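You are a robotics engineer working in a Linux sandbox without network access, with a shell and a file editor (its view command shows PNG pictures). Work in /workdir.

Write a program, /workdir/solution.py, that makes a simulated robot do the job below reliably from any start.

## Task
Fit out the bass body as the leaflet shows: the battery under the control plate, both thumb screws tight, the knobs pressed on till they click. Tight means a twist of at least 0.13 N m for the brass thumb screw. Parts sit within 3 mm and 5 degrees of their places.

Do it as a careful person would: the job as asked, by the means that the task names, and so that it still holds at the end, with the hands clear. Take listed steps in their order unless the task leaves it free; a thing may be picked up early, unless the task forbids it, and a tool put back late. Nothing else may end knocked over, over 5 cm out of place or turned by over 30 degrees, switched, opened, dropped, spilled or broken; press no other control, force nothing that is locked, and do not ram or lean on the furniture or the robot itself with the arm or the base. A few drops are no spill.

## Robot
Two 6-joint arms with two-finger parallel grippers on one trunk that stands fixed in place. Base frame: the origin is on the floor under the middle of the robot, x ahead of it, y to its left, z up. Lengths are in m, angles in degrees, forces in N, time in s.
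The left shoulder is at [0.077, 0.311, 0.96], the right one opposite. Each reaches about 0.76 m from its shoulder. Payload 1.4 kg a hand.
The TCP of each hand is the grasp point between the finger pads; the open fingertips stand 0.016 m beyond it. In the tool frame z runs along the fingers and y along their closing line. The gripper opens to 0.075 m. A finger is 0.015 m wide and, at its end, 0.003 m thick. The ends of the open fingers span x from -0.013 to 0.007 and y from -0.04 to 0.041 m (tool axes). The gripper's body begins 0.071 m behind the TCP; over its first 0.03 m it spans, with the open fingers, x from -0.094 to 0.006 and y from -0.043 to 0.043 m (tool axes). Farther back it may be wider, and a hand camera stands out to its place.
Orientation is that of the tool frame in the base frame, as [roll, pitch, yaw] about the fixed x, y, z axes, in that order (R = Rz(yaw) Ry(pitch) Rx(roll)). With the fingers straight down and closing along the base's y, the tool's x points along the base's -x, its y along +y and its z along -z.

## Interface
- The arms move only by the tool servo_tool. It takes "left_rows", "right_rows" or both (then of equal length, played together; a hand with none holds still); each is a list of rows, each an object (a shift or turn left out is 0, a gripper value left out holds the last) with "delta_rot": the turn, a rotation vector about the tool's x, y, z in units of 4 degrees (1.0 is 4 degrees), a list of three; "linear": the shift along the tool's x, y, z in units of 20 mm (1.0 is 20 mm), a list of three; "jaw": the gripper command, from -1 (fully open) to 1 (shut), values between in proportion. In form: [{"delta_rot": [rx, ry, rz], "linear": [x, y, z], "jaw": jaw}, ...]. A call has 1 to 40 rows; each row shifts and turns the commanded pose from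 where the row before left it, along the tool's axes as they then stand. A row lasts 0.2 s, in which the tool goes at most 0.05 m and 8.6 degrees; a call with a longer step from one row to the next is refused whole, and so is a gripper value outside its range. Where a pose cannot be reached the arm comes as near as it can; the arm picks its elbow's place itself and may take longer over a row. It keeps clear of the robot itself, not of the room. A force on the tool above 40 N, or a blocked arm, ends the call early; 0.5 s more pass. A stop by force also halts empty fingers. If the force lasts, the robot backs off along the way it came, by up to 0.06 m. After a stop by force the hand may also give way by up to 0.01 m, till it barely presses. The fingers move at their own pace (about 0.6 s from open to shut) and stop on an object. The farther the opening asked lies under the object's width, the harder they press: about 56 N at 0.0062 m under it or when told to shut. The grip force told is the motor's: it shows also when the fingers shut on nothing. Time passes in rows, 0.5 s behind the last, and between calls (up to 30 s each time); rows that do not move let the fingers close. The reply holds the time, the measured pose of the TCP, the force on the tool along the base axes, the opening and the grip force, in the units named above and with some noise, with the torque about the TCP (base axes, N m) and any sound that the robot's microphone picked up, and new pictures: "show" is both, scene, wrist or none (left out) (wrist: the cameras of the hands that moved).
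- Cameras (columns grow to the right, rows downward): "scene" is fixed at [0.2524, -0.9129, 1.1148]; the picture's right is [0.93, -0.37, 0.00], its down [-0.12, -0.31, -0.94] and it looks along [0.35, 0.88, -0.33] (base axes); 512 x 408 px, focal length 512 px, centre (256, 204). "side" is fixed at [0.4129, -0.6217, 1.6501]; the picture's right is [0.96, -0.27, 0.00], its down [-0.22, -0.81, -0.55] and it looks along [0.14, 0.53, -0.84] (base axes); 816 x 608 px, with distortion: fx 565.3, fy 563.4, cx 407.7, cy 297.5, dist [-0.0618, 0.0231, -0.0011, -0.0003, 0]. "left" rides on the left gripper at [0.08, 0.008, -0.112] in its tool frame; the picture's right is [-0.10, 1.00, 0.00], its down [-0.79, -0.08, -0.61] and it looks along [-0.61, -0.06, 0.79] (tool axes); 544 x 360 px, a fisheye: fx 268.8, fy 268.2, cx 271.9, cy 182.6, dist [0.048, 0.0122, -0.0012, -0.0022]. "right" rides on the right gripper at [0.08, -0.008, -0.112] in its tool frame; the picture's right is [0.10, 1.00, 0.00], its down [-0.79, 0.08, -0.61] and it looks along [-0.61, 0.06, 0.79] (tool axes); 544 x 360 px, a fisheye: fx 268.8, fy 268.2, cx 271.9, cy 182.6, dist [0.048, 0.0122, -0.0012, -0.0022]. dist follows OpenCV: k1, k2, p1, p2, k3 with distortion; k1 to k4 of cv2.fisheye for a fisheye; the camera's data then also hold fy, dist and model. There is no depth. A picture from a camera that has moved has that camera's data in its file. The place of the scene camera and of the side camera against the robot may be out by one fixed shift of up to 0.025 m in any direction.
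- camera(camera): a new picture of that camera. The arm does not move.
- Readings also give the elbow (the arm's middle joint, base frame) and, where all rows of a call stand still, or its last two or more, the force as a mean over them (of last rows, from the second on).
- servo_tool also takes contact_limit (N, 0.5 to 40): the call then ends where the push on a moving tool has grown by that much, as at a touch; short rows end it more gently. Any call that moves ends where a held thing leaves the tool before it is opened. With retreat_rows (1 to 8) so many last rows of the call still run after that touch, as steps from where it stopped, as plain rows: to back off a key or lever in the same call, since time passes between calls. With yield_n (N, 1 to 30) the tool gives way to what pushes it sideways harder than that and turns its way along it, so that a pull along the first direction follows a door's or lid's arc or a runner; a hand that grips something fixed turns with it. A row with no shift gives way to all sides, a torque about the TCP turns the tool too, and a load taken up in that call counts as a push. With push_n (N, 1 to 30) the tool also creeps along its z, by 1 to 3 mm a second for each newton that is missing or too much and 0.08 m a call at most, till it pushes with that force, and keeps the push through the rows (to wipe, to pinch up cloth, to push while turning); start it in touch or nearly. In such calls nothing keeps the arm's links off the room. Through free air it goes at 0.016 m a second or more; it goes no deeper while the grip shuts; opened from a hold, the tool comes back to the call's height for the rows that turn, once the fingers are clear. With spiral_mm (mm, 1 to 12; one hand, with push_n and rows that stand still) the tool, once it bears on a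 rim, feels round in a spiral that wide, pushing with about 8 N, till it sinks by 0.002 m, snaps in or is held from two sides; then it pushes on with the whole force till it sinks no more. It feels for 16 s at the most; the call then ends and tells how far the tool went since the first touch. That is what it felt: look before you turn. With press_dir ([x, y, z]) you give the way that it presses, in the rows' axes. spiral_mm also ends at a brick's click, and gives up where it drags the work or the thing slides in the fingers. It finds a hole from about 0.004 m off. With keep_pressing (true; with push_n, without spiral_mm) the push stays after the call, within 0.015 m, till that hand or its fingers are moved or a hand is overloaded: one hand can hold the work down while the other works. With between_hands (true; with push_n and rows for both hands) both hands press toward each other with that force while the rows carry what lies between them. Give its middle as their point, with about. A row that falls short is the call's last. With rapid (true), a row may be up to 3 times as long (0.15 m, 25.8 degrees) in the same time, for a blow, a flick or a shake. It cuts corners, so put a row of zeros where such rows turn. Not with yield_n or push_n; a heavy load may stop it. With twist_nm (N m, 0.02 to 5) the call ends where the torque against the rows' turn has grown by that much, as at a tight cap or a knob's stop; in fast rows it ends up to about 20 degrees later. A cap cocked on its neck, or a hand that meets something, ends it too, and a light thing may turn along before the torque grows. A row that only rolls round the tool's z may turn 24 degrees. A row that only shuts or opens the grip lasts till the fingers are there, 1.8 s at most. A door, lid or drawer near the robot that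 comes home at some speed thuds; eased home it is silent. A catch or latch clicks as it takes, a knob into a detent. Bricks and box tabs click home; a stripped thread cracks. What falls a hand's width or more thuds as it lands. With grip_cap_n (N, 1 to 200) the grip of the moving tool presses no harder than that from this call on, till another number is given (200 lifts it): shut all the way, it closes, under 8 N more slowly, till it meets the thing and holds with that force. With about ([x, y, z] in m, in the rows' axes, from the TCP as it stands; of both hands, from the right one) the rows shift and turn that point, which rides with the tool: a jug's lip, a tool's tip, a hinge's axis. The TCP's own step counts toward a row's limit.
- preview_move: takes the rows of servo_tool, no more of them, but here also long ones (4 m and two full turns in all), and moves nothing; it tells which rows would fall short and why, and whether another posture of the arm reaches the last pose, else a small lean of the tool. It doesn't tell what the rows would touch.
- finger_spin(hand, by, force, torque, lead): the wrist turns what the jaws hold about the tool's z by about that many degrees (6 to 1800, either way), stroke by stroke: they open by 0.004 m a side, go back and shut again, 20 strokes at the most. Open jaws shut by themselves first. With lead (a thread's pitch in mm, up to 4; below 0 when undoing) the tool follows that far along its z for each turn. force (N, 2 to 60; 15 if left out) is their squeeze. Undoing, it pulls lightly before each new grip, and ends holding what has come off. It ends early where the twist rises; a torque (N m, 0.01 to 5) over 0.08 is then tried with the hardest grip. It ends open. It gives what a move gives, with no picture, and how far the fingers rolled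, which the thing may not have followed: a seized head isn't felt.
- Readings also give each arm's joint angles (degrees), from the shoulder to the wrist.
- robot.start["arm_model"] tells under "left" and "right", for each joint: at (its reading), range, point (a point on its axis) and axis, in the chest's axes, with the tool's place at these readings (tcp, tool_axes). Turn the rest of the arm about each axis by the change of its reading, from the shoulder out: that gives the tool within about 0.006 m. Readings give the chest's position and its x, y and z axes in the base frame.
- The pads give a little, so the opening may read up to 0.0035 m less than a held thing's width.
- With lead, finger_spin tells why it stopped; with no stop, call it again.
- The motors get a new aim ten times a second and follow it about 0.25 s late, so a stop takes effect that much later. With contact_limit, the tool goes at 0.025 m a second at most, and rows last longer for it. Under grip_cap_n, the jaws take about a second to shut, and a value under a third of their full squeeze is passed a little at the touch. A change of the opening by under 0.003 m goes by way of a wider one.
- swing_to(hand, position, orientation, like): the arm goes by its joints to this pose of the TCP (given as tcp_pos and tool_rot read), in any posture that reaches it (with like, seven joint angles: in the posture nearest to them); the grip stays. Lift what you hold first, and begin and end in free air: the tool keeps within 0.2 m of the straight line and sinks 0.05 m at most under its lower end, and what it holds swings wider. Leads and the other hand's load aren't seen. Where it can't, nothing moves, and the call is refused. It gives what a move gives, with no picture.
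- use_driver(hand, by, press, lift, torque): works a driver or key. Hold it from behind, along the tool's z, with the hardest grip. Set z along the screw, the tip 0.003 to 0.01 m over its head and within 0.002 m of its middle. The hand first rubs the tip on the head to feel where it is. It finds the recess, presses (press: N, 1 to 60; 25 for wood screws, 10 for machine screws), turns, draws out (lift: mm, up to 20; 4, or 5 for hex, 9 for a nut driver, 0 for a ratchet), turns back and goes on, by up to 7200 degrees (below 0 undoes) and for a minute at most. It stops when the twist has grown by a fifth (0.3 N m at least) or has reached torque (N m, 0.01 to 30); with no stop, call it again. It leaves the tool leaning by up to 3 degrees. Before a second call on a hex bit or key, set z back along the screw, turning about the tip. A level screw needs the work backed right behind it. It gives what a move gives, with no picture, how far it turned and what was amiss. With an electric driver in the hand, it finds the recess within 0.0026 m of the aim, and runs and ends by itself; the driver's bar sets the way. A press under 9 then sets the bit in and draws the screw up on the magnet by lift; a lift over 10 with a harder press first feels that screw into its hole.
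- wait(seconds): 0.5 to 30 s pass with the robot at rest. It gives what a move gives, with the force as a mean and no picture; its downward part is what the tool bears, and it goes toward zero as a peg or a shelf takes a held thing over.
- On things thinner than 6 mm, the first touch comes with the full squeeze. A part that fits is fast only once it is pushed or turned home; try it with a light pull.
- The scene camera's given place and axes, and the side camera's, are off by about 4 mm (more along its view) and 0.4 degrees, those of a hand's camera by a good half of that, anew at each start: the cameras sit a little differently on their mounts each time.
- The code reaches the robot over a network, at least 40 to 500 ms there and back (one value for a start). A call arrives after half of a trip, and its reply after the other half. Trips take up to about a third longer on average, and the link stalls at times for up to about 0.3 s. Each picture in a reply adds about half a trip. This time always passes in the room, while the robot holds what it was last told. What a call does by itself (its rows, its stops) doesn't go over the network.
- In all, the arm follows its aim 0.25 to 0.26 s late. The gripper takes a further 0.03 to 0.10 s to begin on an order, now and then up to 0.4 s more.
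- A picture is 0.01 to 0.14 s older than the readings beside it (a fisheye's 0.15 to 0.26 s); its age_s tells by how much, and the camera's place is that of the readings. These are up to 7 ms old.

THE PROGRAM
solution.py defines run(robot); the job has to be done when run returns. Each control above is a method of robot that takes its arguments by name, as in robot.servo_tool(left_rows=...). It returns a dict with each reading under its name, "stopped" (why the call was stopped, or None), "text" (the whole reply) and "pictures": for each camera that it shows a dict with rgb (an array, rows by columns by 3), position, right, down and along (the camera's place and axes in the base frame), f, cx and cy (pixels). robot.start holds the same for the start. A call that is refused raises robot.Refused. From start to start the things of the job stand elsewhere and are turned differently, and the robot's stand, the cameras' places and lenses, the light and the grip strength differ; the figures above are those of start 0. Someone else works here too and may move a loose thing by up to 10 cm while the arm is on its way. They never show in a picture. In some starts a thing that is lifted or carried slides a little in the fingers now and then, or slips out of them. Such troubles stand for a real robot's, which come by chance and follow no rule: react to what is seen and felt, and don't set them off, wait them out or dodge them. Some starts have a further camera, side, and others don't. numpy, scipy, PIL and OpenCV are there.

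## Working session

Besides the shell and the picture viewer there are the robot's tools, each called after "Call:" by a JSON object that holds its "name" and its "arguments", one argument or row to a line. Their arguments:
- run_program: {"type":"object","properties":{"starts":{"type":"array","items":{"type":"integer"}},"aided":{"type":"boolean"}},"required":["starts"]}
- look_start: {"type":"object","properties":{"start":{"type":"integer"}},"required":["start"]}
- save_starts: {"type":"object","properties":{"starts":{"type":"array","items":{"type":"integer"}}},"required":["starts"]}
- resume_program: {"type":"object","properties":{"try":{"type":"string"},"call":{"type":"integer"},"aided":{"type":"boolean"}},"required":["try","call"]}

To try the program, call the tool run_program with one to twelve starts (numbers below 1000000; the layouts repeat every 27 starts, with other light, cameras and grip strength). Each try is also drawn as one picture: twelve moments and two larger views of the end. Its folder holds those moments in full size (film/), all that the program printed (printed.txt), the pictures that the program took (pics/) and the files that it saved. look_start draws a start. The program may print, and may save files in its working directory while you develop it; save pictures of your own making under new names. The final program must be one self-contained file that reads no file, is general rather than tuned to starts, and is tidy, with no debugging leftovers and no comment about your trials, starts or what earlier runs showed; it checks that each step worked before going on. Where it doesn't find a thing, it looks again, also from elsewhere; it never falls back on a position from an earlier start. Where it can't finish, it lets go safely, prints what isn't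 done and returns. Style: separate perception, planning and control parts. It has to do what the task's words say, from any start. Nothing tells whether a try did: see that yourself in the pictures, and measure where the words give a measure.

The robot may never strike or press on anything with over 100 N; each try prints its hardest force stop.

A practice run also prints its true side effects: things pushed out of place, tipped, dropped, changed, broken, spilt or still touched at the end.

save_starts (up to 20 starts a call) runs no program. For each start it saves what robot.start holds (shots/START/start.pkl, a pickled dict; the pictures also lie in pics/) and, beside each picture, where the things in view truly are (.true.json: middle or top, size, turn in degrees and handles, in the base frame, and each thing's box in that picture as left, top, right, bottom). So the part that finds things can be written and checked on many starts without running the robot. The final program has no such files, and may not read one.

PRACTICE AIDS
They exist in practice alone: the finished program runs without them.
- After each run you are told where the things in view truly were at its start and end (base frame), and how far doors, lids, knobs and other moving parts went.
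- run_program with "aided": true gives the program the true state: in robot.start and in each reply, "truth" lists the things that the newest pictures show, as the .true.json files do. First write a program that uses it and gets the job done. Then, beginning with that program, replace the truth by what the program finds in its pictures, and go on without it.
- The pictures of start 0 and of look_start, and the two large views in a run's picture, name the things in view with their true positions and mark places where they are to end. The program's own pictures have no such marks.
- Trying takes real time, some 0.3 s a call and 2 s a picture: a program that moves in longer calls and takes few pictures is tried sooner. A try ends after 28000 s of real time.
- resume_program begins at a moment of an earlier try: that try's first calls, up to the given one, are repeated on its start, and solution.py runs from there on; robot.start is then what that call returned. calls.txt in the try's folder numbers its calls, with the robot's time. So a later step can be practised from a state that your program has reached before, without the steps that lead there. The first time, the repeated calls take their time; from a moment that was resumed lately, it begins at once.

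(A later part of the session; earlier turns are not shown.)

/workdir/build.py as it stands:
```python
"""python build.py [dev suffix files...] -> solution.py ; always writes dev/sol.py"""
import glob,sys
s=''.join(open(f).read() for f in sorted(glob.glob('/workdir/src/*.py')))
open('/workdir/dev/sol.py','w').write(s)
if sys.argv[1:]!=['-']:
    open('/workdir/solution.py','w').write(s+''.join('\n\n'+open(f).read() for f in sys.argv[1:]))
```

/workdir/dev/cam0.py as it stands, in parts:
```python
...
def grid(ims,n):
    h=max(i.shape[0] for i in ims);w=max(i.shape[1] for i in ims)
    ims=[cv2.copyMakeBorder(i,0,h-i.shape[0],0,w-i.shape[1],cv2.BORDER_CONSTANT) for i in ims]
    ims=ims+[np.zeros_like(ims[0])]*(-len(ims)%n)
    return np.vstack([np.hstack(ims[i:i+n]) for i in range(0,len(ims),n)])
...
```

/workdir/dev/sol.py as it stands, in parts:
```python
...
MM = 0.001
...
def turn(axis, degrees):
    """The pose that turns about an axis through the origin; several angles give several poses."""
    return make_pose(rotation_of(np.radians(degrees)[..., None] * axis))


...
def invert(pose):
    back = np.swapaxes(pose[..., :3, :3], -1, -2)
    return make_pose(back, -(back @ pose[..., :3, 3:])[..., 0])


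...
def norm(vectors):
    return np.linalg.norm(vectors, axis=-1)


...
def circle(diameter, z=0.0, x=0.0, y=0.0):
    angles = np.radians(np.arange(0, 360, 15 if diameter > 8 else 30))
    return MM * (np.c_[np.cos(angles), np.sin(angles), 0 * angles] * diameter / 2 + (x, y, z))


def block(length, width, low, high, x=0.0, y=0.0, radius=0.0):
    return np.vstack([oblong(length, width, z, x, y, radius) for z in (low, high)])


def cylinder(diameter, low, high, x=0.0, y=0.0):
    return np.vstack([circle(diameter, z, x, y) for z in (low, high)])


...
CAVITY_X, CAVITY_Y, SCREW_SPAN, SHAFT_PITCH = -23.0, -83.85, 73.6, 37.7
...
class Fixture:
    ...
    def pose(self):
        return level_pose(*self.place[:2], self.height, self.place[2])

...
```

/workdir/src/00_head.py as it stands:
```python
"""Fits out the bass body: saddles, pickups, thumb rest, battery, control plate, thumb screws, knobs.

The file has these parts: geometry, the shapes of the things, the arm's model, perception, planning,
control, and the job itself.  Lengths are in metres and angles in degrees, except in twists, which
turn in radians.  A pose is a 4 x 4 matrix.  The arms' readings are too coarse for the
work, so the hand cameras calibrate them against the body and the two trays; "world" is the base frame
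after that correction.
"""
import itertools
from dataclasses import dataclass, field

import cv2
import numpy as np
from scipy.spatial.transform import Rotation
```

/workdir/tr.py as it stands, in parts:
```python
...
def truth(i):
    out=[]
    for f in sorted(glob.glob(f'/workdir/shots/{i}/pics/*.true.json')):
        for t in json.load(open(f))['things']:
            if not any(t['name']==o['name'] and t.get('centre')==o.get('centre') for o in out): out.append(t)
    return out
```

```bash
cd /workdir; cat dev/fing.py dev/mkviews.py dev/crops.py dev/meas.py dev/col.py dev/cam0.py tr.py
```

```text
from sol import *; from cam0 import wr,up,grid; import pickle,glob
np.set_printoptions(suppress=True,precision=2,linewidth=200)
def rpose(r,h): return make_pose(Rotation.from_euler('xyz',r[h+'_tool_rot'],degrees=True).as_matrix(),r[h+'_tcp_pos'])
def cpose(p): return make_pose(Rotation.from_matrix(np.c_[p['right'],p['down'],p['along']]).as_matrix(),p['position'])
if __name__=='__main__':
  V=[]
  for f in sorted(glob.glob('../shots/*/start.pkl')):
    s=pickle.load(open(f,'rb'))
    for h in HANDS:
        p=s['pictures'][h]; v=View(p,invert(rpose(s,h))@cpose(p)); v.T0=v.pose; v.h=h; v.n=f.split('/')[2]; V.append(v)
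  ZO=np.array([13,-10,-18,-48,-60.]); XB=np.array([-10,-22,-36,-50.])
  g=np.r_[2.5,6.5,9,21.5,23,6,-5,-20,-35,14.3,6.]
  def cont(g):
    C=[]
    for s in(1,-1):
        for line,n in ((np.c_[g[10]+0*ZO,37.5+g[:5],ZO],5),(np.c_[XB,37.5+0*XB,g[5:9]],5),(np.array([[g[10],38.2,g[9]],[g[10],39.2,g[9]]]),3)):
            line=line*[1,s,1]*MM; d=np.diff(line,axis=0)
            for t in (np.arange(n)+.5)/n: C.append(np.c_[line[:-1]+d*t,unit(d),0*d[:,0]])
    return np.vstack(C)
  SD=np.array([.002]*3+[.003]*3)
  for it in range(10):
    C=cont(g); dC=np.array([(cont(g+e)-C)[:,:3] for e in np.eye(len(g))]); H=np.eye(len(g))*.1;b=0
    for v in V:
        def obs(w,reach):
            v.pose=nudge(v.T0,w*SD); v.seen,s,v.r=v.edges(C,reach,v.clear); return s,-twist_rates(C[v.seen,:3],v.r,v.eye)*SD
        v.w,_,v.on=align(obs,6); s,A=obs(v.w,3); o,wt=edge_peaks(s); k=wt.argmax(1); i=np.arange(len(k)); o=o[i,k]; wt=8*wt[i,k]/(1+o**2)**2
        B=dot(dC[:,v.seen],v.r).T; Hi=np.linalg.inv(A.T@(A*wt[:,None])+np.eye(6)); AB=A.T@(B*wt[:,None])
        H=H+B.T@(B*wt[:,None])-AB.T@Hi@AB; b=b+B.T@(wt*o)-AB.T@Hi@(A.T@(wt*o)-v.w)
    g=g+np.linalg.solve(H,b); print(g,np.mean([v.on.mean() for v in V]))
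  for h in HANDS:
    W=np.array([twist_between(np.eye(4),v.T0@invert(v.pose)) for v in V if v.h==h])*1000; print(h,W.mean(0),W.std(0),np.abs(W).max(0))
  print(np.sort([v.on.mean() for v in V]))
  ims=[]
  for v in V[:2]:
    im=up(np.uint8(255*(v.rgb/255)**.6),3)
    for u in v.project(C[:,:3]): cv2.circle(im,tuple(np.int32((u*3+1)*16)),12,(0,255,0),-1,cv2.LINE_AA,4)
    ims.append(im[380:900,240:1400])
  wr('a',grid(ims,1))
from tcal import *; import io,contextlib
sys.path.insert(0,'..'); from tr import truth
ALL=[]
for run,n in(('005',3),('007',0),('007',9),('007',14),('007',20)):
    with contextlib.redirect_stdout(io.StringIO()): out,cal,F,M,mounts=go(run,n,False)
    b=[t for t in truth(n) if 'body' in t['name']][0]
    TB=level_pose(*b['centre'],{0:0,9:-2.5,20:-1.9,14:-0.05,3:-.6}[n])@shift(-.119,.005,.014)
    print(n,[f.found for f in F],len(out),sum(v.sup>60 for v in out),twist_between(TB,F[0].pose)*1000)
    for v in out:
        v.pose=TB@v.rel; v.n=n; v.rgb=np.uint8(v.rgb); v.fix=[TB@invert(F[0].pose)@f.pose for f in F]
        if v.sup>40: ALL.append(v)
pickle.dump(ALL,open('views.pkl','wb'))
from fing import *; import sys
V=pickle.load(open('views.pkl','rb'))
def near(name,k=8):
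    C=[]
    for v in V:
        for t in v.truth or []:
            if name in t['name']:
                u=v.project(np.array(t['centre'])); d=norm(t['centre']-v.eye)
                if 40<u[0]<500 and 25<u[1]<300 and v.clear[int(u[1])-12:int(u[1])+12,int(u[0])-12:int(u[0])+12].all(): C.append((d,v,t,u))
    C.sort(key=lambda c:c[0]); return C[:k]
def crop(v,u,r,size=200):
    k=size/2/r; Mx=np.array([[k,0,size/2-k*u[0]],[0,k,size/2-k*u[1]]])
    return np.uint8(255*(cv2.warpAffine(np.uint8(v.rgb),Mx,(size,size),flags=cv2.INTER_CUBIC)/255)**.7),Mx
if __name__=='__main__':
    ims=[]
    for name,R in(('saddle',.02),('screw',.02),('knob',.02),('battery',.036),('cream',.04),('rest',.04)):
        for d,v,t,u in near(name,16)[::2]: ims.append(crop(v,u,R/d*269)[0])
    wr('a',grid(ims,8))
from crops import *
def rbox(l,w,lo,hi,r,b,x=0): return np.vstack([block(l,w,lo+b,hi-b,x,radius=r),block(l-2*b,w-2*b,lo,hi,x,radius=r)])
K={
'saddle':(dict(l=22,w=15,h=7.5,b=.5),lambda g:([rbox(g['l'],g['w'],-7.5,g['h'],.9,g['b'])],[])),
'cream':(dict(l=28,w=55,h=12,b=1,r=3.5,p=5,q=14,d=4.5),lambda g:([rbox(g['l'],g['w'],-12,g['h'],g['r'],g['b'])],[circle(g['d'],g['h'],0,s*g[k]) for s in(1,-1) for k in 'pq'])),
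'long':(dict(l=20,w=94,h=12,b=1,r=2.5,p=4.2,q=19,d=4.5),lambda g:([rbox(g['l'],g['w'],-12,g['h'],g['r'],g['b'])],[circle(g['d'],g['h'],0,s*g['p']+k*g['q']) for s in(1,-1) for k in (-1.5,-.5,.5,1.5)])),
'rest':(dict(l=64,w=14,h=8,b=.7,p=22,d=4.5),lambda g:([rbox(g['l'],g['w'],-8,g['h'],1.5,g['b'])],[circle(g['d'],g['h'],s*g['p']) for s in(1,-1)])),
'battery':(dict(l=46,w=26,h=8.5,b=.5,x=-1),lambda g:([rbox(g['l'],g['w'],-8.5,g['h'],.9,g['b'],g['x'])],[])),
'knob':(dict(d=20,e=19.5,h=7,f=12,t=9.5),lambda g:([np.vstack([circle(g['d'],-9.5),circle(g['e'],g['h']),circle(g['f'],g['t'])])],[])),
'screw':(dict(d=20,lo=1,b=1,s=4,t=10),lambda g:([np.vstack([cylinder(g['d'],g['lo']+g['b'],g['t']-g['b']),cylinder(g['d']-2*g['b'],g['lo'],g['t'])]),cylinder(g['s'],-10,0)],[])),
'plate':(dict(l=166,w=50,lo=-4,hi=-2,r=24.9,p=38,s=6,t=14.5,hd=5,hp=74.3),lambda g:([block(g['l'],g['w'],g['lo'],g['hi'],radius=g['r'])]+[cylinder(g['s'],g['hi']+3,g['t'],k*g['p']) for k in(-1,0,1)],[circle(g['hd'],g['hi'],s*g['hp']) for s in(1,-1)])),
}
def cont(shape,T,eye):
    e=apply(invert(T),eye); C=[trace(silhouette(p,e),.0015) for p in shape[0]]+[trace(m,.0015) for m in shape[1] if e[2]>m[0,2]]
    return carry_contour(T,np.vstack(C))
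def dense(shape,T,v):
    e=apply(invert(T),v.eye); return v.project(apply(T,np.vstack([trace(l,.0001)[:,:3] for l in [silhouette(p,e) for p in shape[0]]+shape[1]])))
from scipy.spatial import cKDTree
if __name__=='__main__':
  ims=[];OFF=[]
  for name in sys.argv[1:]:
    g,f=K[name]; G={}
    for d,v,t,u in near(name,999):
        if d<.3: G.setdefault((v.n,tuple(t['centre'])),[]).append((v,t))
    I=[]
    for key,o in G.items():
        t=o[0][1]; o=o[:7]
        if len(o)<3 or t['tilt']==90: continue
        flip=180*(name=='screw' and key[0]==20 and t['centre'][2]>.733)
        I.append(dict(key=key,V=[v for v,_ in o],T=level_pose(*t['centre'],t['yaw'])@turn(X,flip),sd=np.array([.006,.006,.0015,.03,.03,.03])))
        for v in I[-1]['V']: v.rgb=np.float32(v.rgb)
    for it in range(5):
        sh=f(g);H=np.eye(len(g))*2;b=0
        for s in I:
            def obs(w,reach):
                T=nudge(s['T'],w*s['sd']);S=[];R=[];s['px']=[]
                for v in s['V']:
                    C=cont(sh,T,v.eye); seen,st,r=v.edges(C,reach,v.clear); S.append(st);R.append(twist_rates(C[seen,:3],r,T[:3,3])*s['sd']); u=v.project(C[seen,:3]); s['px'].append((u,unit(v.project(C[seen,:3]+1e-4*C[seen,3:6])-u)[:,::-1]*(-1,1)))
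                return np.vstack(S),np.vstack(R)
            w,_,s['on']=align(obs,6); st,A=obs(w,3); s['T']=nudge(s['T'],w*s['sd']); s['sd']=np.array([.002]*3+[.02]*3)
            if s['on'].mean()<.35: continue
            o,wt=edge_peaks(st); k=(wt/(1+o**2/4)).argmax(1); i=np.arange(len(k)); o=o[i,k]; wt=2*wt[i,k]/(1+o**2)**2
            B=[]
            for nm in g:
                sh2=f({**g,nm:g[nm]+.05}); col=[]
                for v,(u,n) in zip(s['V'],s['px']): D=dense(sh2,s['T'],v); col.append(dot(D[cKDTree(D).query(u)[1]]-u,n)/.05)
                B.append(np.concatenate(col))
            B=np.array(B).T; Hi=np.linalg.inv(A.T@(A*wt[:,None])+np.eye(6)); AB=A.T@(B*wt[:,None])
            H=H+B.T@(B*wt[:,None])-AB.T@Hi@AB; b=b+B.T@(wt*o)-AB.T@Hi@(A.T@(wt*o))
        for nm,d in zip(g,np.linalg.solve(H,b)): g[nm]+=d
    print(name,{k:round(float(x),2) for k,x in g.items()},[round(float(s['on'].mean()),2) for s in I])
    for s in I: OFF.append((s['key'][0],*s['key'][1][:2],*(s['T'][:3,3]-s['key'][1])*1000,s['on'].mean()))
    for s in (I*8)[:8]:
        v=s['V'].pop(0); s['V'].append(v); c=s['T'][:3,3]; im,Mx=crop(v,v.project(c),1.25*norm(sh[0][0]).max()/norm(c-v.eye)*269)
        for u in v.project(cont(sh,s['T'],v.eye)[:,:3])@Mx[:,:2].T+Mx[:,2]: cv2.circle(im,tuple(np.int32(u*16)),8,(0,255,0),-1,cv2.LINE_AA,4)
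        ims.append(im)
    for v in V: v.rgb=np.uint8(v.rgb)
  wr('a',grid(ims,8)); O=np.array(OFF)
  for n in set(O[:,0]):
    o=O[(O[:,0]==n)&(O[:,6]>.5)]; x,y=o[:,1]-.45,o[:,2]; A=np.r_[np.c_[1+0*x,0*x,x,-y],np.c_[0*x,1+0*x,y,x]]; r=np.r_[o[:,3],o[:,4]]; s=np.linalg.lstsq(A,r)[0]; print(n,len(o),'dx dy scale yaw',s,'res',np.std(r-A@s).round(2),'z',o[:,5].round(1))
from meas import *
im=np.full((700,1400,3),255,np.uint8)
COL=dict(saddle=(230,170,0),cream=(0,200,0),long=(0,0,0),rest=(160,0,0),battery=(0,0,255),knob=(90,90,90),screw=(255,120,0),felt=(0,200,220),rim=(255,0,255),table=(190,190,190),body=(255,0,0))
rng=np.random.default_rng(0); G=Grid(.01); W=[]
for v in V[::2]:
    rgb=cv2.GaussianBlur(np.float32(v.rgb),(0,0),.7); B,L,R=v.fix
    big=v.paint([apply(B,BODY_OUTLINE),apply(B,BODY_OUTLINE-.043*Z),apply(L,oblong(290,190)),apply(R,oblong(330,210))],5)
    tab=v.paint([apply(B,oblong(500,1000,-43))])&(1-big)&v.clear
    if tab.sum()<2000: continue
    w=np.median(rgb[tab>0],0); W.append((v.n,v.h=='left',*w))
    M=dict(table=tab,felt=v.paint([apply(L,oblong(230,130,5))]),body=v.paint([apply(B,oblong(50,100,0,45,30))]),rim=0*tab)
    for u in np.int32(v.project(apply(L,trace(oblong(265.7,165.1,10),.02)[:,:3]))+.5):
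        if 0<u[0]<544 and 0<u[1]<360 and v.h=='left': M['rim'][u[1],u[0]]=1
    for t in v.truth or []:
        for k in K:
            if k in t['name'] and k!='plate' and norm(t['centre']-v.eye)<.33 and t['tilt']==0 and t['centre'][0]>.25:
                M[k]=cv2.erode(v.paint([silhouette(apply(level_pose(*t['centre'],t['yaw']),K[k][1](K[k][0])[0][0]),v.eye)]),disc(3))
    for k,m in M.items():
        p=rgb[(m&v.clear)>0]
        if len(p):
            p=np.log((p[rng.integers(len(p),size=25)]+6)/(w+6))
            for r,g,b in p:
                cv2.circle(im,(int(300+(r-b)*200),int(350-(r+b-2*g)*300)),1,COL[k],-1); cv2.circle(im,(int(1000+(r-b)*200),int(200-g*200)),1,COL[k],-1)
for x0 in(300,1000):
    for x in np.arange(-1,2,.5): cv2.putText(im,str(x),(int(x0+x*200)-10,695),0,.4,(0,0,0))
for y in np.arange(-1,1.1,.25): cv2.putText(im,str(y),(0,int(354-y*300)),0,.4,(0,0,0))
for y in np.arange(-2,1.1,.5): cv2.putText(im,str(y),(700,int(204-y*200)),0,.4,(0,0,0))
wr('a',im); W=np.array(W)
for n in set(W[:,0]):
    for h in(0,1): w=W[(W[:,0]==n)&(W[:,1]==h),2:]; print(n,h,w.mean(0),w[:,1].std().round(1),np.log(w[:,0]/w[:,2]).std().round(2))
import numpy as np, cv2
class Cam:
    def __init__(s,p,T=None):
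        s.p=p; s.f=np.array([p['f'],p.get('fy',p['f'])]); s.c=np.array([p['cx'],p['cy']]); s.model=p.get('model'); s.d=np.array(p.get('dist',[0]*5),float)
        u,_,v=np.linalg.svd(np.array([p['right'],p['down'],p['along']]).T)
        s.T=np.eye(4); s.T[:3,:3]=u@v; s.T[:3,3]=p['position']
        if T is not None: s.T=T
        s.K=np.array([[s.f[0],0,s.c[0]],[0,s.f[1],s.c[1]],[0,0,1]])
    def pc(s,X):
        X=np.asarray(X,float)
        if s.model=='fisheye':
            r=np.hypot(X[...,0],X[...,1])+1e-12; t=np.arctan2(r,X[...,2]); t2=t*t;d=s.d
            k=t*(1+t2*(d[0]+t2*(d[1]+t2*(d[2]+t2*d[3]))))/r
            return X[...,:2]*k[...,None]*s.f+s.c
        x=X[...,0]/X[...,2];y=X[...,1]/X[...,2];r2=x*x+y*y;k1,k2,p1,p2,k3=s.d
        k=1+r2*(k1+r2*(k2+r2*k3))
        return np.stack([x*k+2*p1*x*y+p2*(r2+2*x*x),y*k+p1*(r2+2*y*y)+2*p2*x*y],-1)*s.f+s.c
    def proj(s,X): return s.pc((np.asarray(X,float)-s.T[:3,3])@s.T[:3,:3])
    def rayc(s,uv):
        uv=np.asarray(uv,float).reshape(-1,1,2)
        n=(cv2.fisheye.undistortPoints(uv,s.K,s.d) if s.model=='fisheye' else cv2.undistortPoints(uv,s.K,s.d)).reshape(-1,2)
        d=np.c_[n,np.ones(len(n))]; return d/np.linalg.norm(d,axis=1)[:,None]
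    def ray(s,uv): return s.rayc(uv)@s.T[:3,:3].T
    def plane(s,uv,z):
        d=s.ray(uv); return s.T[:3,3]+d*((z-s.T[2,3])/d[:,2])[:,None]
    def ortho(s,x0,x1,y0,y1,z,res,interp=cv2.INTER_CUBIC):
        X,Y=np.meshgrid(np.arange(x0,x1-1e-9,res),np.arange(y1,y0+1e-9,-res))
        uv=s.proj(np.stack([X,Y,np.full_like(X,z)],-1)).astype(np.float32)
        return cv2.remap(s.p['rgb'],uv[...,0],uv[...,1],interp)
def tri(obs):
    A=np.zeros((3,3));b=np.zeros(3)
    for c,uv in obs:
        d=c.ray(uv)[0];M=np.eye(3)-np.outer(d,d);A+=M;b+=M@c.T[:3,3]
    return np.linalg.solve(A,b)
def wr(n,im): cv2.imwrite('/workdir/v/'+n+'.png',np.ascontiguousarray(im[...,::-1]) if im.ndim==3 else im)
def grid(ims,n):
    h=max(i.shape[0] for i in ims);w=max(i.shape[1] for i in ims)
    ims=[cv2.copyMakeBorder(i,0,h-i.shape[0],0,w-i.shape[1],cv2.BORDER_CONSTANT) for i in ims]
    ims=ims+[np.zeros_like(ims[0])]*(-len(ims)%n)
    return np.vstack([np.hstack(ims[i:i+n]) for i in range(0,len(ims),n)])
def up(im,k): return cv2.resize(im,None,fx=k,fy=k,interpolation=cv2.INTER_CUBIC if k>1 else cv2.INTER_AREA)
def rule(im,x0,y1,res,step=0.02):
    im=im.copy();h,w=im.shape[:2]
    for x in np.arange(np.ceil(x0/step-1e-9)*step,x0+w*res,step):
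        u=int(round((x-x0)/res)); cv2.putText(im,str(int(round(x*1000))),(u-10,12),0,0.4,(0,255,255),1)
        for y in np.arange(np.floor(y1/step+1e-9)*step,y1-h*res,-step):
            v=int(round((y1-y)/res)); cv2.circle(im,(u,v),1,(0,255,255),-1); cv2.putText(im,str(int(round(y*1000))),(0,v+4),0,0.4,(0,255,255),1)
    return im
def zoom(im,x0,x1,y0,y1,k,step=20,g=0.6):
    o=up((255*(im[y0:y1,x0:x1]/255.)**g).astype(np.uint8),k)
    for x in range(-(-x0//step)*step,x1,step):
        cv2.putText(o,str(x),(int((x-x0+.5)*k)-10,10),0,0.4,(0,255,255),1)
        for y in range(-(-y0//step)*step,y1,step):
            cv2.circle(o,(int((x-x0+.5)*k),int((y-y0+.5)*k)),1,(0,255,255),-1); cv2.putText(o,str(y),(0,int((y-y0+.5)*k)+4),0,0.4,(0,255,255),1)
    return o
import json,glob
def truth(i):
    out=[]
    for f in sorted(glob.glob(f'/workdir/shots/{i}/pics/*.true.json')):
        for t in json.load(open(f))['things']:
            if not any(t['name']==o['name'] and t.get('centre')==o.get('centre') for o in out): out.append(t)
    return out
```

View /workdir/start0/pics/000_side.png

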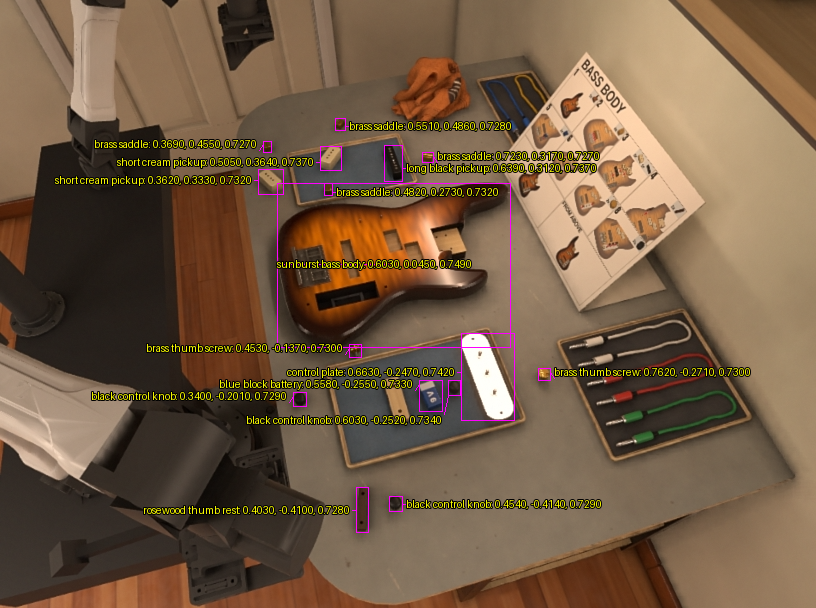

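```bash
cd /workdir/dev && cat > t0.py <<'E'
from crops import *
import collections
print(collections.Counter((v.n,v.h,v.tag) for v in V))
S=[v for v in V if v.n==9]
for v in S[::4]: print(v.i,v.h,v.tag,v.eye,v.pose[:3,2])
wr('a',grid([v.rgb for v in S[::6][:9]],3))
print(S[0].truth[:3])
E
python t0.py
```

```text
Counter({(9, 'right', 'cal'): 32, (14, 'right', 'cal'): 32, (20, 'right', 'cal'): 32, (0, 'left', 'cal'): 31, (0, 'right', 'cal'): 31, (9, 'left', 'cal'): 30, (20, 'left', 'cal'): 30, (14, 'left', 'cal'): 29, (3, 'left', 'body'): 22, (3, 'right', 'body'): 21, (3, 'right', 'black control knob'): 3, (3, 'left', 'brass saddle'): 3, (3, 'left', 'short cream pickup'): 2, (3, 'right', 'rosewood thumb rest'): 1, (3, 'right', 'blue block battery'): 1, (3, 'right', 'control plate'): 1, (3, 'left', 'long black pickup'): 1})
4 left cal [0.37 0.19 0.87] [ 0.61 -0.68 -0.4 ]
8 left cal [0.31 0.24 0.93] [ 0.41 -0.75 -0.52]
12 left cal [0.24 0.12 0.91] [ 0.79  0.27 -0.55]
16 left cal [0.24 0.25 0.94] [ 0.6  -0.19 -0.77]
20 left cal [0.3  0.23 1.03] [-0.06 -0.18 -0.98]
24 left cal [0.3  0.13 0.92] [ 0.45  0.72 -0.53]
28 left cal [0.34 0.   0.87] [ 0.88 -0.28 -0.39]
32 left cal [0.43 0.44 0.89] [ 0.11 -0.94 -0.31]
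66 right cal [ 0.45 -0.37  1.01] [ 0.32 -0.17 -0.93]
70 right cal [ 0.31 -0.33  0.97] [ 0.46  0.51 -0.73]
74 right cal [ 0.28 -0.25  0.93] [ 0.6   0.41 -0.69]
78 right cal [ 0.25 -0.05  0.93] [ 0.74 -0.12 -0.66]
82 right cal [ 0.32 -0.12  0.94] [ 0.59 -0.32 -0.74]
86 right cal [ 0.26 -0.22  0.87] [ 0.74 -0.64 -0.21]
90 right cal [ 0.41 -0.5   0.86] [-0.09  0.96 -0.28]
94 right cal [ 0.48 -0.32  0.91] [-0.48  0.69 -0.54]
[{'name': 'sunburst bass body', 'centre': [0.511, -0.058, 0.749], 'size': [0.512, 0.327, 0.057], 'yaw': -3.0, 'tilt': 0, 'foot_top_z': [0.72, 0.777]}, {'name': 'long black pickup', 'centre': [0.51, 0.195, 0.737], 'size': [0.02, 0.094, 0.024], 'yaw': 0.0, 'tilt': 0, 'foot_top_z': [0.725, 0.749]}, {'name': 'short cream pickup', 'centre': [0.66, 0.222, 0.732], 'size': [0.028, 0.055, 0.024], 'yaw': -111.0, 'tilt': 0, 'foot_top_z': [0.72, 0.744]}]
```

View /workdir/v/a.png

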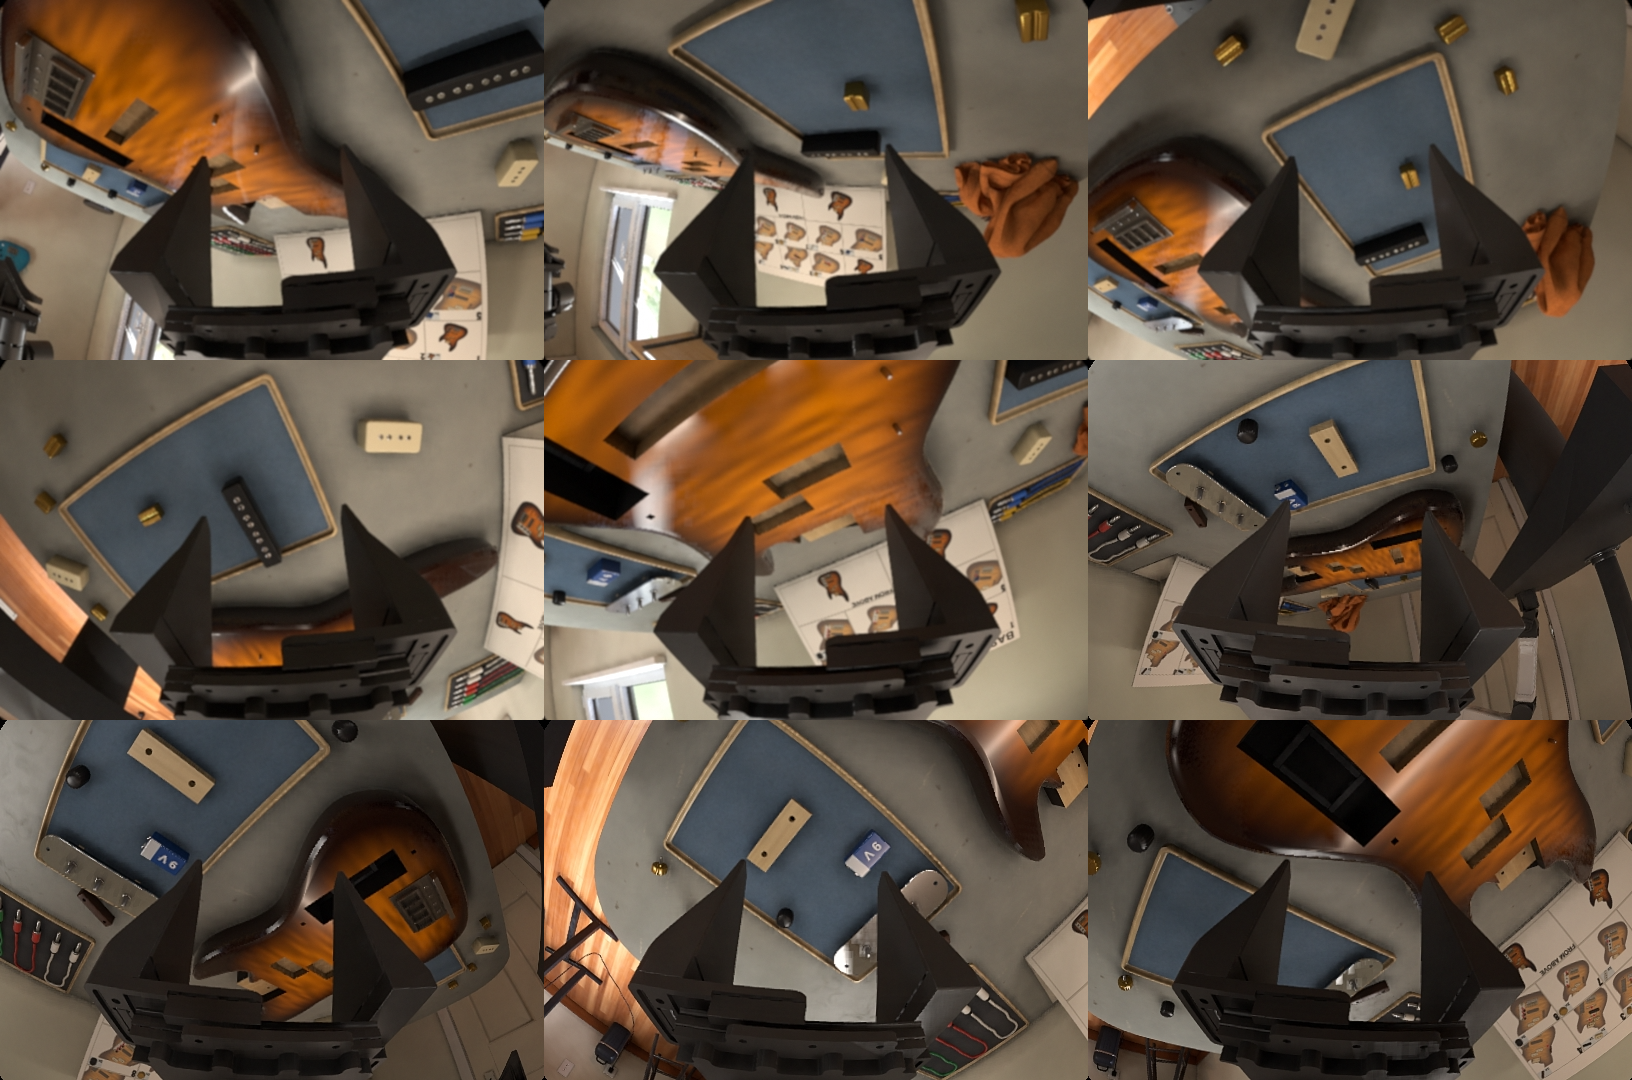

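```bash
cd /workdir/dev && ls ../shots/4/pics ../shots/31/pics ../shots/58/pics | grep png; cat > t0.py <<'E'
from fing import *
ims=[]
for n in (4,31,58):
    s=pickle.load(open(f'../shots/{n}/start.pkl','rb'))
    ims.append(cv2.resize(s['pictures'].get('side',s['pictures']['scene'])['rgb'],(544,408)))
wr('a',grid(ims,3))
E
python t0.py
```

```text
000_left.png
000_right.png
000_scene.png
000_side.png
000_left.png
000_right.png
000_scene.png
000_side.png
000_left.png
000_right.png
000_scene.png
000_side.png
```

View /workdir/v/a.png

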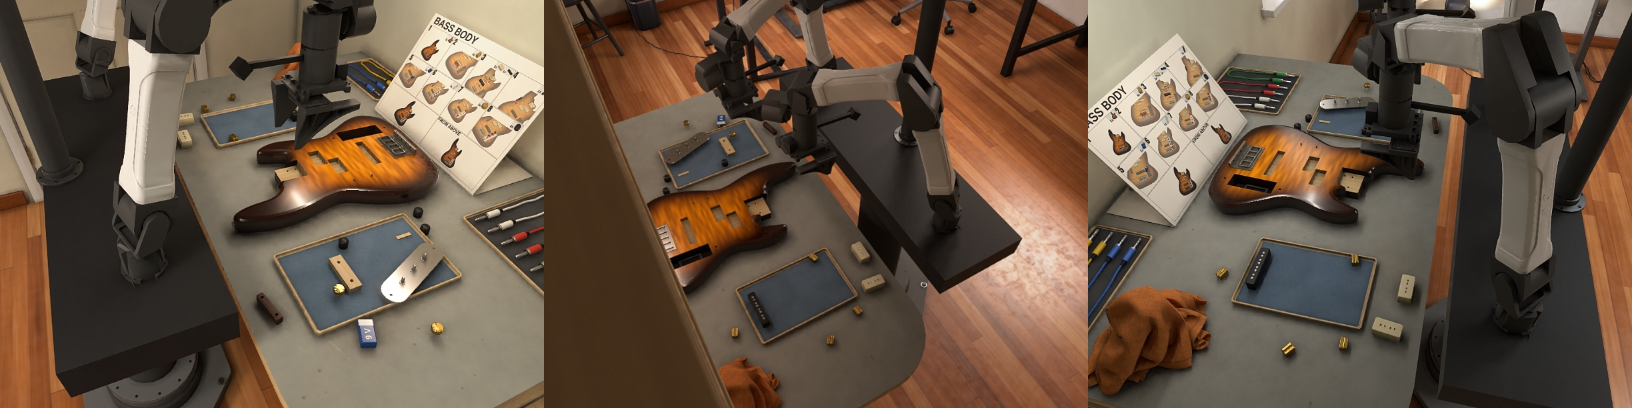

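```bash
cd /workdir && cat > src/17_parts.py <<'E'


def bevelled(length, width, low, high, radius, bevel, x=0.0):
    return np.vstack([block(length, width, low + bevel, high - bevel, x, 0, radius),
                      block(length - 2 * bevel, width - 2 * bevel, low, high, x, 0, radius)])


@dataclass(eq=False)
class Kind:
    """A kind of part.  Its frame lies in its middle, and has the body's axes when the part is in its seat."""
    name: str
    colour: str
    pieces: list            # its convex pieces, the main one first
    marks: list             # lines on its upper face
    period: int             # the turn about z that leaves it as it was; 0 if it is round
    seats: list             # where its middle belongs, in the body's frame (mm)
    entry: float            # how far above its seat it first meets the body (mm)
    holds: list             # where the fingertips may take it: (point, direction across the fingers, width)
    rests: tuple = ()       # the turns from upright in which it may lie as well

    def __post_init__(self):
        self.corners = np.vstack(self.pieces)
        self.radius = norm(self.corners).max()
        self.faces = ConvexHull(self.pieces[0]).equations


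def round_holds(point, width):
    return [(point, direction, width) for direction in range(0, 180, 15)]


ON_SIDE, ON_END, UPSIDE_DOWN = turn(X, 90), turn(Y, 90), turn(X, 180)
SHAFTS = [step * SHAFT_PITCH for step in (1, 0, -1)]

SADDLE = Kind("saddle", "brass", [bevelled(21.5, 14.5, -7.5, 7.5, 0.9, 0.9)], [], 180,
              [(-65.2, y, 10.5) for y in (-28.2, -9.4, 9.4, 28.2)], 4.5,
              [((0, 0, 2), 90, 22), ((0, 0, 2), 0, 15)], (ON_END,))
CREAM_PICKUP = Kind("cream pickup", "cream", [bevelled(28, 55, -12, 12.5, 4.1, 1.5)],
                    [circle(3.8, 12.5, 0, y) for y in (-13.55, -5.5, 5.5, 13.55)], 180,
                    [(124.25, -20.95, 0), (91.7, 21, 0)], 12,
                    [((0, y, 4), 90, 28) for y in (0, -18, 18)] + [((0, 0, 4), 0, 55)], (ON_END, UPSIDE_DOWN))
LONG_PICKUP = Kind("long pickup", "black", [bevelled(19.3, 93.4, -12, 11.5, 3.8, 1.1)],
                   [circle(4.9, 11.5, 0, 19.05 * pair + side) for pair in (-1.5, -0.5, 0.5, 1.5) for side in (-4, 4)],
                   180, [(0, 0, 0)], 12, [((0, y, 4), 90, 20) for y in (0, -18, 18, -37, 37)], (ON_END, UPSIDE_DOWN))
THUMB_REST = Kind("thumb rest", "rosewood", [bevelled(64, 14, -8, 8, 1.5, 1.4)],
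                  [circle(4.55, 8, x) for x in (-22.1, 22.1)], 180, [(61.5, 84.4, 8)], 8,
                  [((x, 0, 2), 0, 14) for x in (0, -22, 22)] + [((0, 0, 2), 90, 64)], (ON_SIDE,))
BATTERY = Kind("battery", "blue", [bevelled(45.4, 25.2, -8.5, 7.9, 0.9, 0.5, -0.7)], [], 360,
               [(CAVITY_X, CAVITY_Y, -24)], 33,
               [((0, 0, 2), 90, 48)] + [((x, 0, 2), 0, 26) for x in (0, -14, 14)],
               (ON_SIDE, invert(ON_SIDE), UPSIDE_DOWN))
PLATE = Kind("control plate", "chrome",
             [block(169, 50, -3.5, -2, radius=22.5)] + [cylinder(6, -2, 14, x) for x in SHAFTS]
             + [cylinder(16, -14.5, -3.5, x) for x in SHAFTS], [circle(4.1, -2, x) for x in (-74, 74)], 180,
             [(CAVITY_X, CAVITY_Y, 4)], 11, round_holds((0, 0, 9), 6))
SCREW = Kind("thumb screw", "brass",
             [np.vstack([cylinder(19.5, 1.5, 9.3), cylinder(18.1, 0.8, 10)]), cylinder(3.6, -10, 0.8)], [], 0,
             [(CAVITY_X + x, CAVITY_Y, 1) for x in (SCREW_SPAN, -SCREW_SPAN)], 11,
             round_holds((0, 0, 5.4), 20), (ON_END, UPSIDE_DOWN))
KNOB = Kind("knob", "black", [np.vstack([cylinder(19.5, -9.5, 5.6), circle(13.5, 8.8)])], [], 0,
            [(CAVITY_X + x, CAVITY_Y, 15) for x in SHAFTS], 13, round_holds((0, 0, 1), 20), (ON_END, UPSIDE_DOWN))
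KINDS = (SADDLE, CREAM_PICKUP, LONG_PICKUP, THUMB_REST, BATTERY, PLATE, SCREW, KNOB)
E
sed -i 's/^from scipy.spatial.transform import Rotation/from scipy.spatial import ConvexHull\nfrom scipy.spatial.transform import Rotation/' src/00_head.py
python build.py - && cd dev && python -c "
from fing import *
import sys; sys.path.insert(0,'..'); from tr import truth
for n in range(27):
    b=[t for t in truth(n) if 'body' in t['name']][0]; o=np.array(b['centre'][:2])+(-.119,.005)
    r=lambda p,s: round(float(norm(o+np.array(p)*MM-(.06,.3*s))),3)
    print(n,b['centre'][:2],'L: bridge',r((-65,-28),1),'long',r((0,0),1),'A',r((92,21),1),'B',r((124,-21),1),'R: B',r((124,-21),-1),'far hole',r((50.6,-84),-1),len(truth(n)))
"
```

```text
0 [0.603, 0.045] L: bridge 0.454 long 0.492 A 0.565 B 0.611 R: B 0.639 far hole 0.544 16
1 [0.509, -0.059] L: bridge 0.465 long 0.484 A 0.538 B 0.589 R: B 0.507 far hole 0.414 16
2 [0.453, -0.004] L: bridge 0.388 long 0.406 A 0.46 B 0.511 R: B 0.487 far hole 0.39 16
3 [0.456, 0.038] L: bridge 0.355 long 0.378 A 0.438 B 0.488 R: B 0.514 far hole 0.418 16
4 [0.507, -0.057] L: bridge 0.462 long 0.481 A 0.535 B 0.586 R: B 0.506 far hole 0.413 16
5 [0.503, -0.006] L: bridge 0.419 long 0.442 A 0.501 B 0.552 R: B 0.527 far hole 0.432 16
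6 [0.559, 0.056] L: bridge 0.413 long 0.449 A 0.52 B 0.567 R: B 0.608 far hole 0.512 16
7 [0.603, -0.055] L: bridge 0.521 long 0.55 A 0.612 B 0.662 R: B 0.594 far hole 0.503 16
8 [0.603, -0.005] L: bridge 0.486 long 0.519 A 0.587 B 0.635 R: B 0.615 far hole 0.521 16
9 [0.511, -0.058] L: bridge 0.465 long 0.485 A 0.539 B 0.59 R: B 0.509 far hole 0.416 16
10 [0.512, -0.012] L: bridge 0.429 long 0.453 A 0.512 B 0.563 R: B 0.532 far hole 0.437 16
11 [0.553, -0.005] L: bridge 0.451 long 0.479 A 0.543 B 0.592 R: B 0.571 far hole 0.476 16
12 [0.51, 0.036] L: bridge 0.391 long 0.42 A 0.485 B 0.534 R: B 0.556 far hole 0.46 16
13 [0.562, 0.109] L: bridge 0.383 long 0.426 A 0.503 B 0.548 R: B 0.641 far hole 0.545 16
14 [0.553, -0.105] L: bridge 0.528 long 0.548 A 0.601 B 0.652 R: B 0.529 far hole 0.44 16
15 [0.553, -0.064] L: bridge 0.495 long 0.518 A 0.576 B 0.626 R: B 0.544 far hole 0.453 16
16 [0.513, 0.001] L: bridge 0.42 long 0.445 A 0.506 B 0.556 R: B 0.539 far hole 0.444 16
17 [0.508, 0.055] L: bridge 0.376 long 0.407 A 0.475 B 0.523 R: B 0.566 far hole 0.469 16
18 [0.605, -0.048] L: bridge 0.518 long 0.547 A 0.61 B 0.66 R: B 0.598 far hole 0.507 16
19 [0.502, -0.114] L: bridge 0.507 long 0.521 A 0.568 B 0.62 R: B 0.478 far hole 0.389 16
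20 [0.456, 0.088] L: bridge 0.316 long 0.346 A 0.413 B 0.461 R: B 0.547 far hole 0.45 16
21 [0.469, 0.053] L: bridge 0.351 long 0.378 A 0.441 B 0.49 R: B 0.534 far hole 0.437 16
22 [0.605, -0.066] L: bridge 0.531 long 0.558 A 0.62 B 0.67 R: B 0.592 far hole 0.501 16
23 [0.557, -0.068] L: bridge 0.501 long 0.524 A 0.581 B 0.632 R: B 0.546 far hole 0.455 16
24 [0.517, 0.049] L: bridge 0.387 long 0.418 A 0.485 B 0.534 R: B 0.57 far hole 0.473 16
25 [0.55, 0.012] L: bridge 0.436 long 0.467 A 0.532 B 0.581 R: B 0.577 far hole 0.482 16
26 [0.56, -0.064] L: bridge 0.5 long 0.523 A 0.581 B 0.632 R: B 0.551 far hole 0.459 16
```

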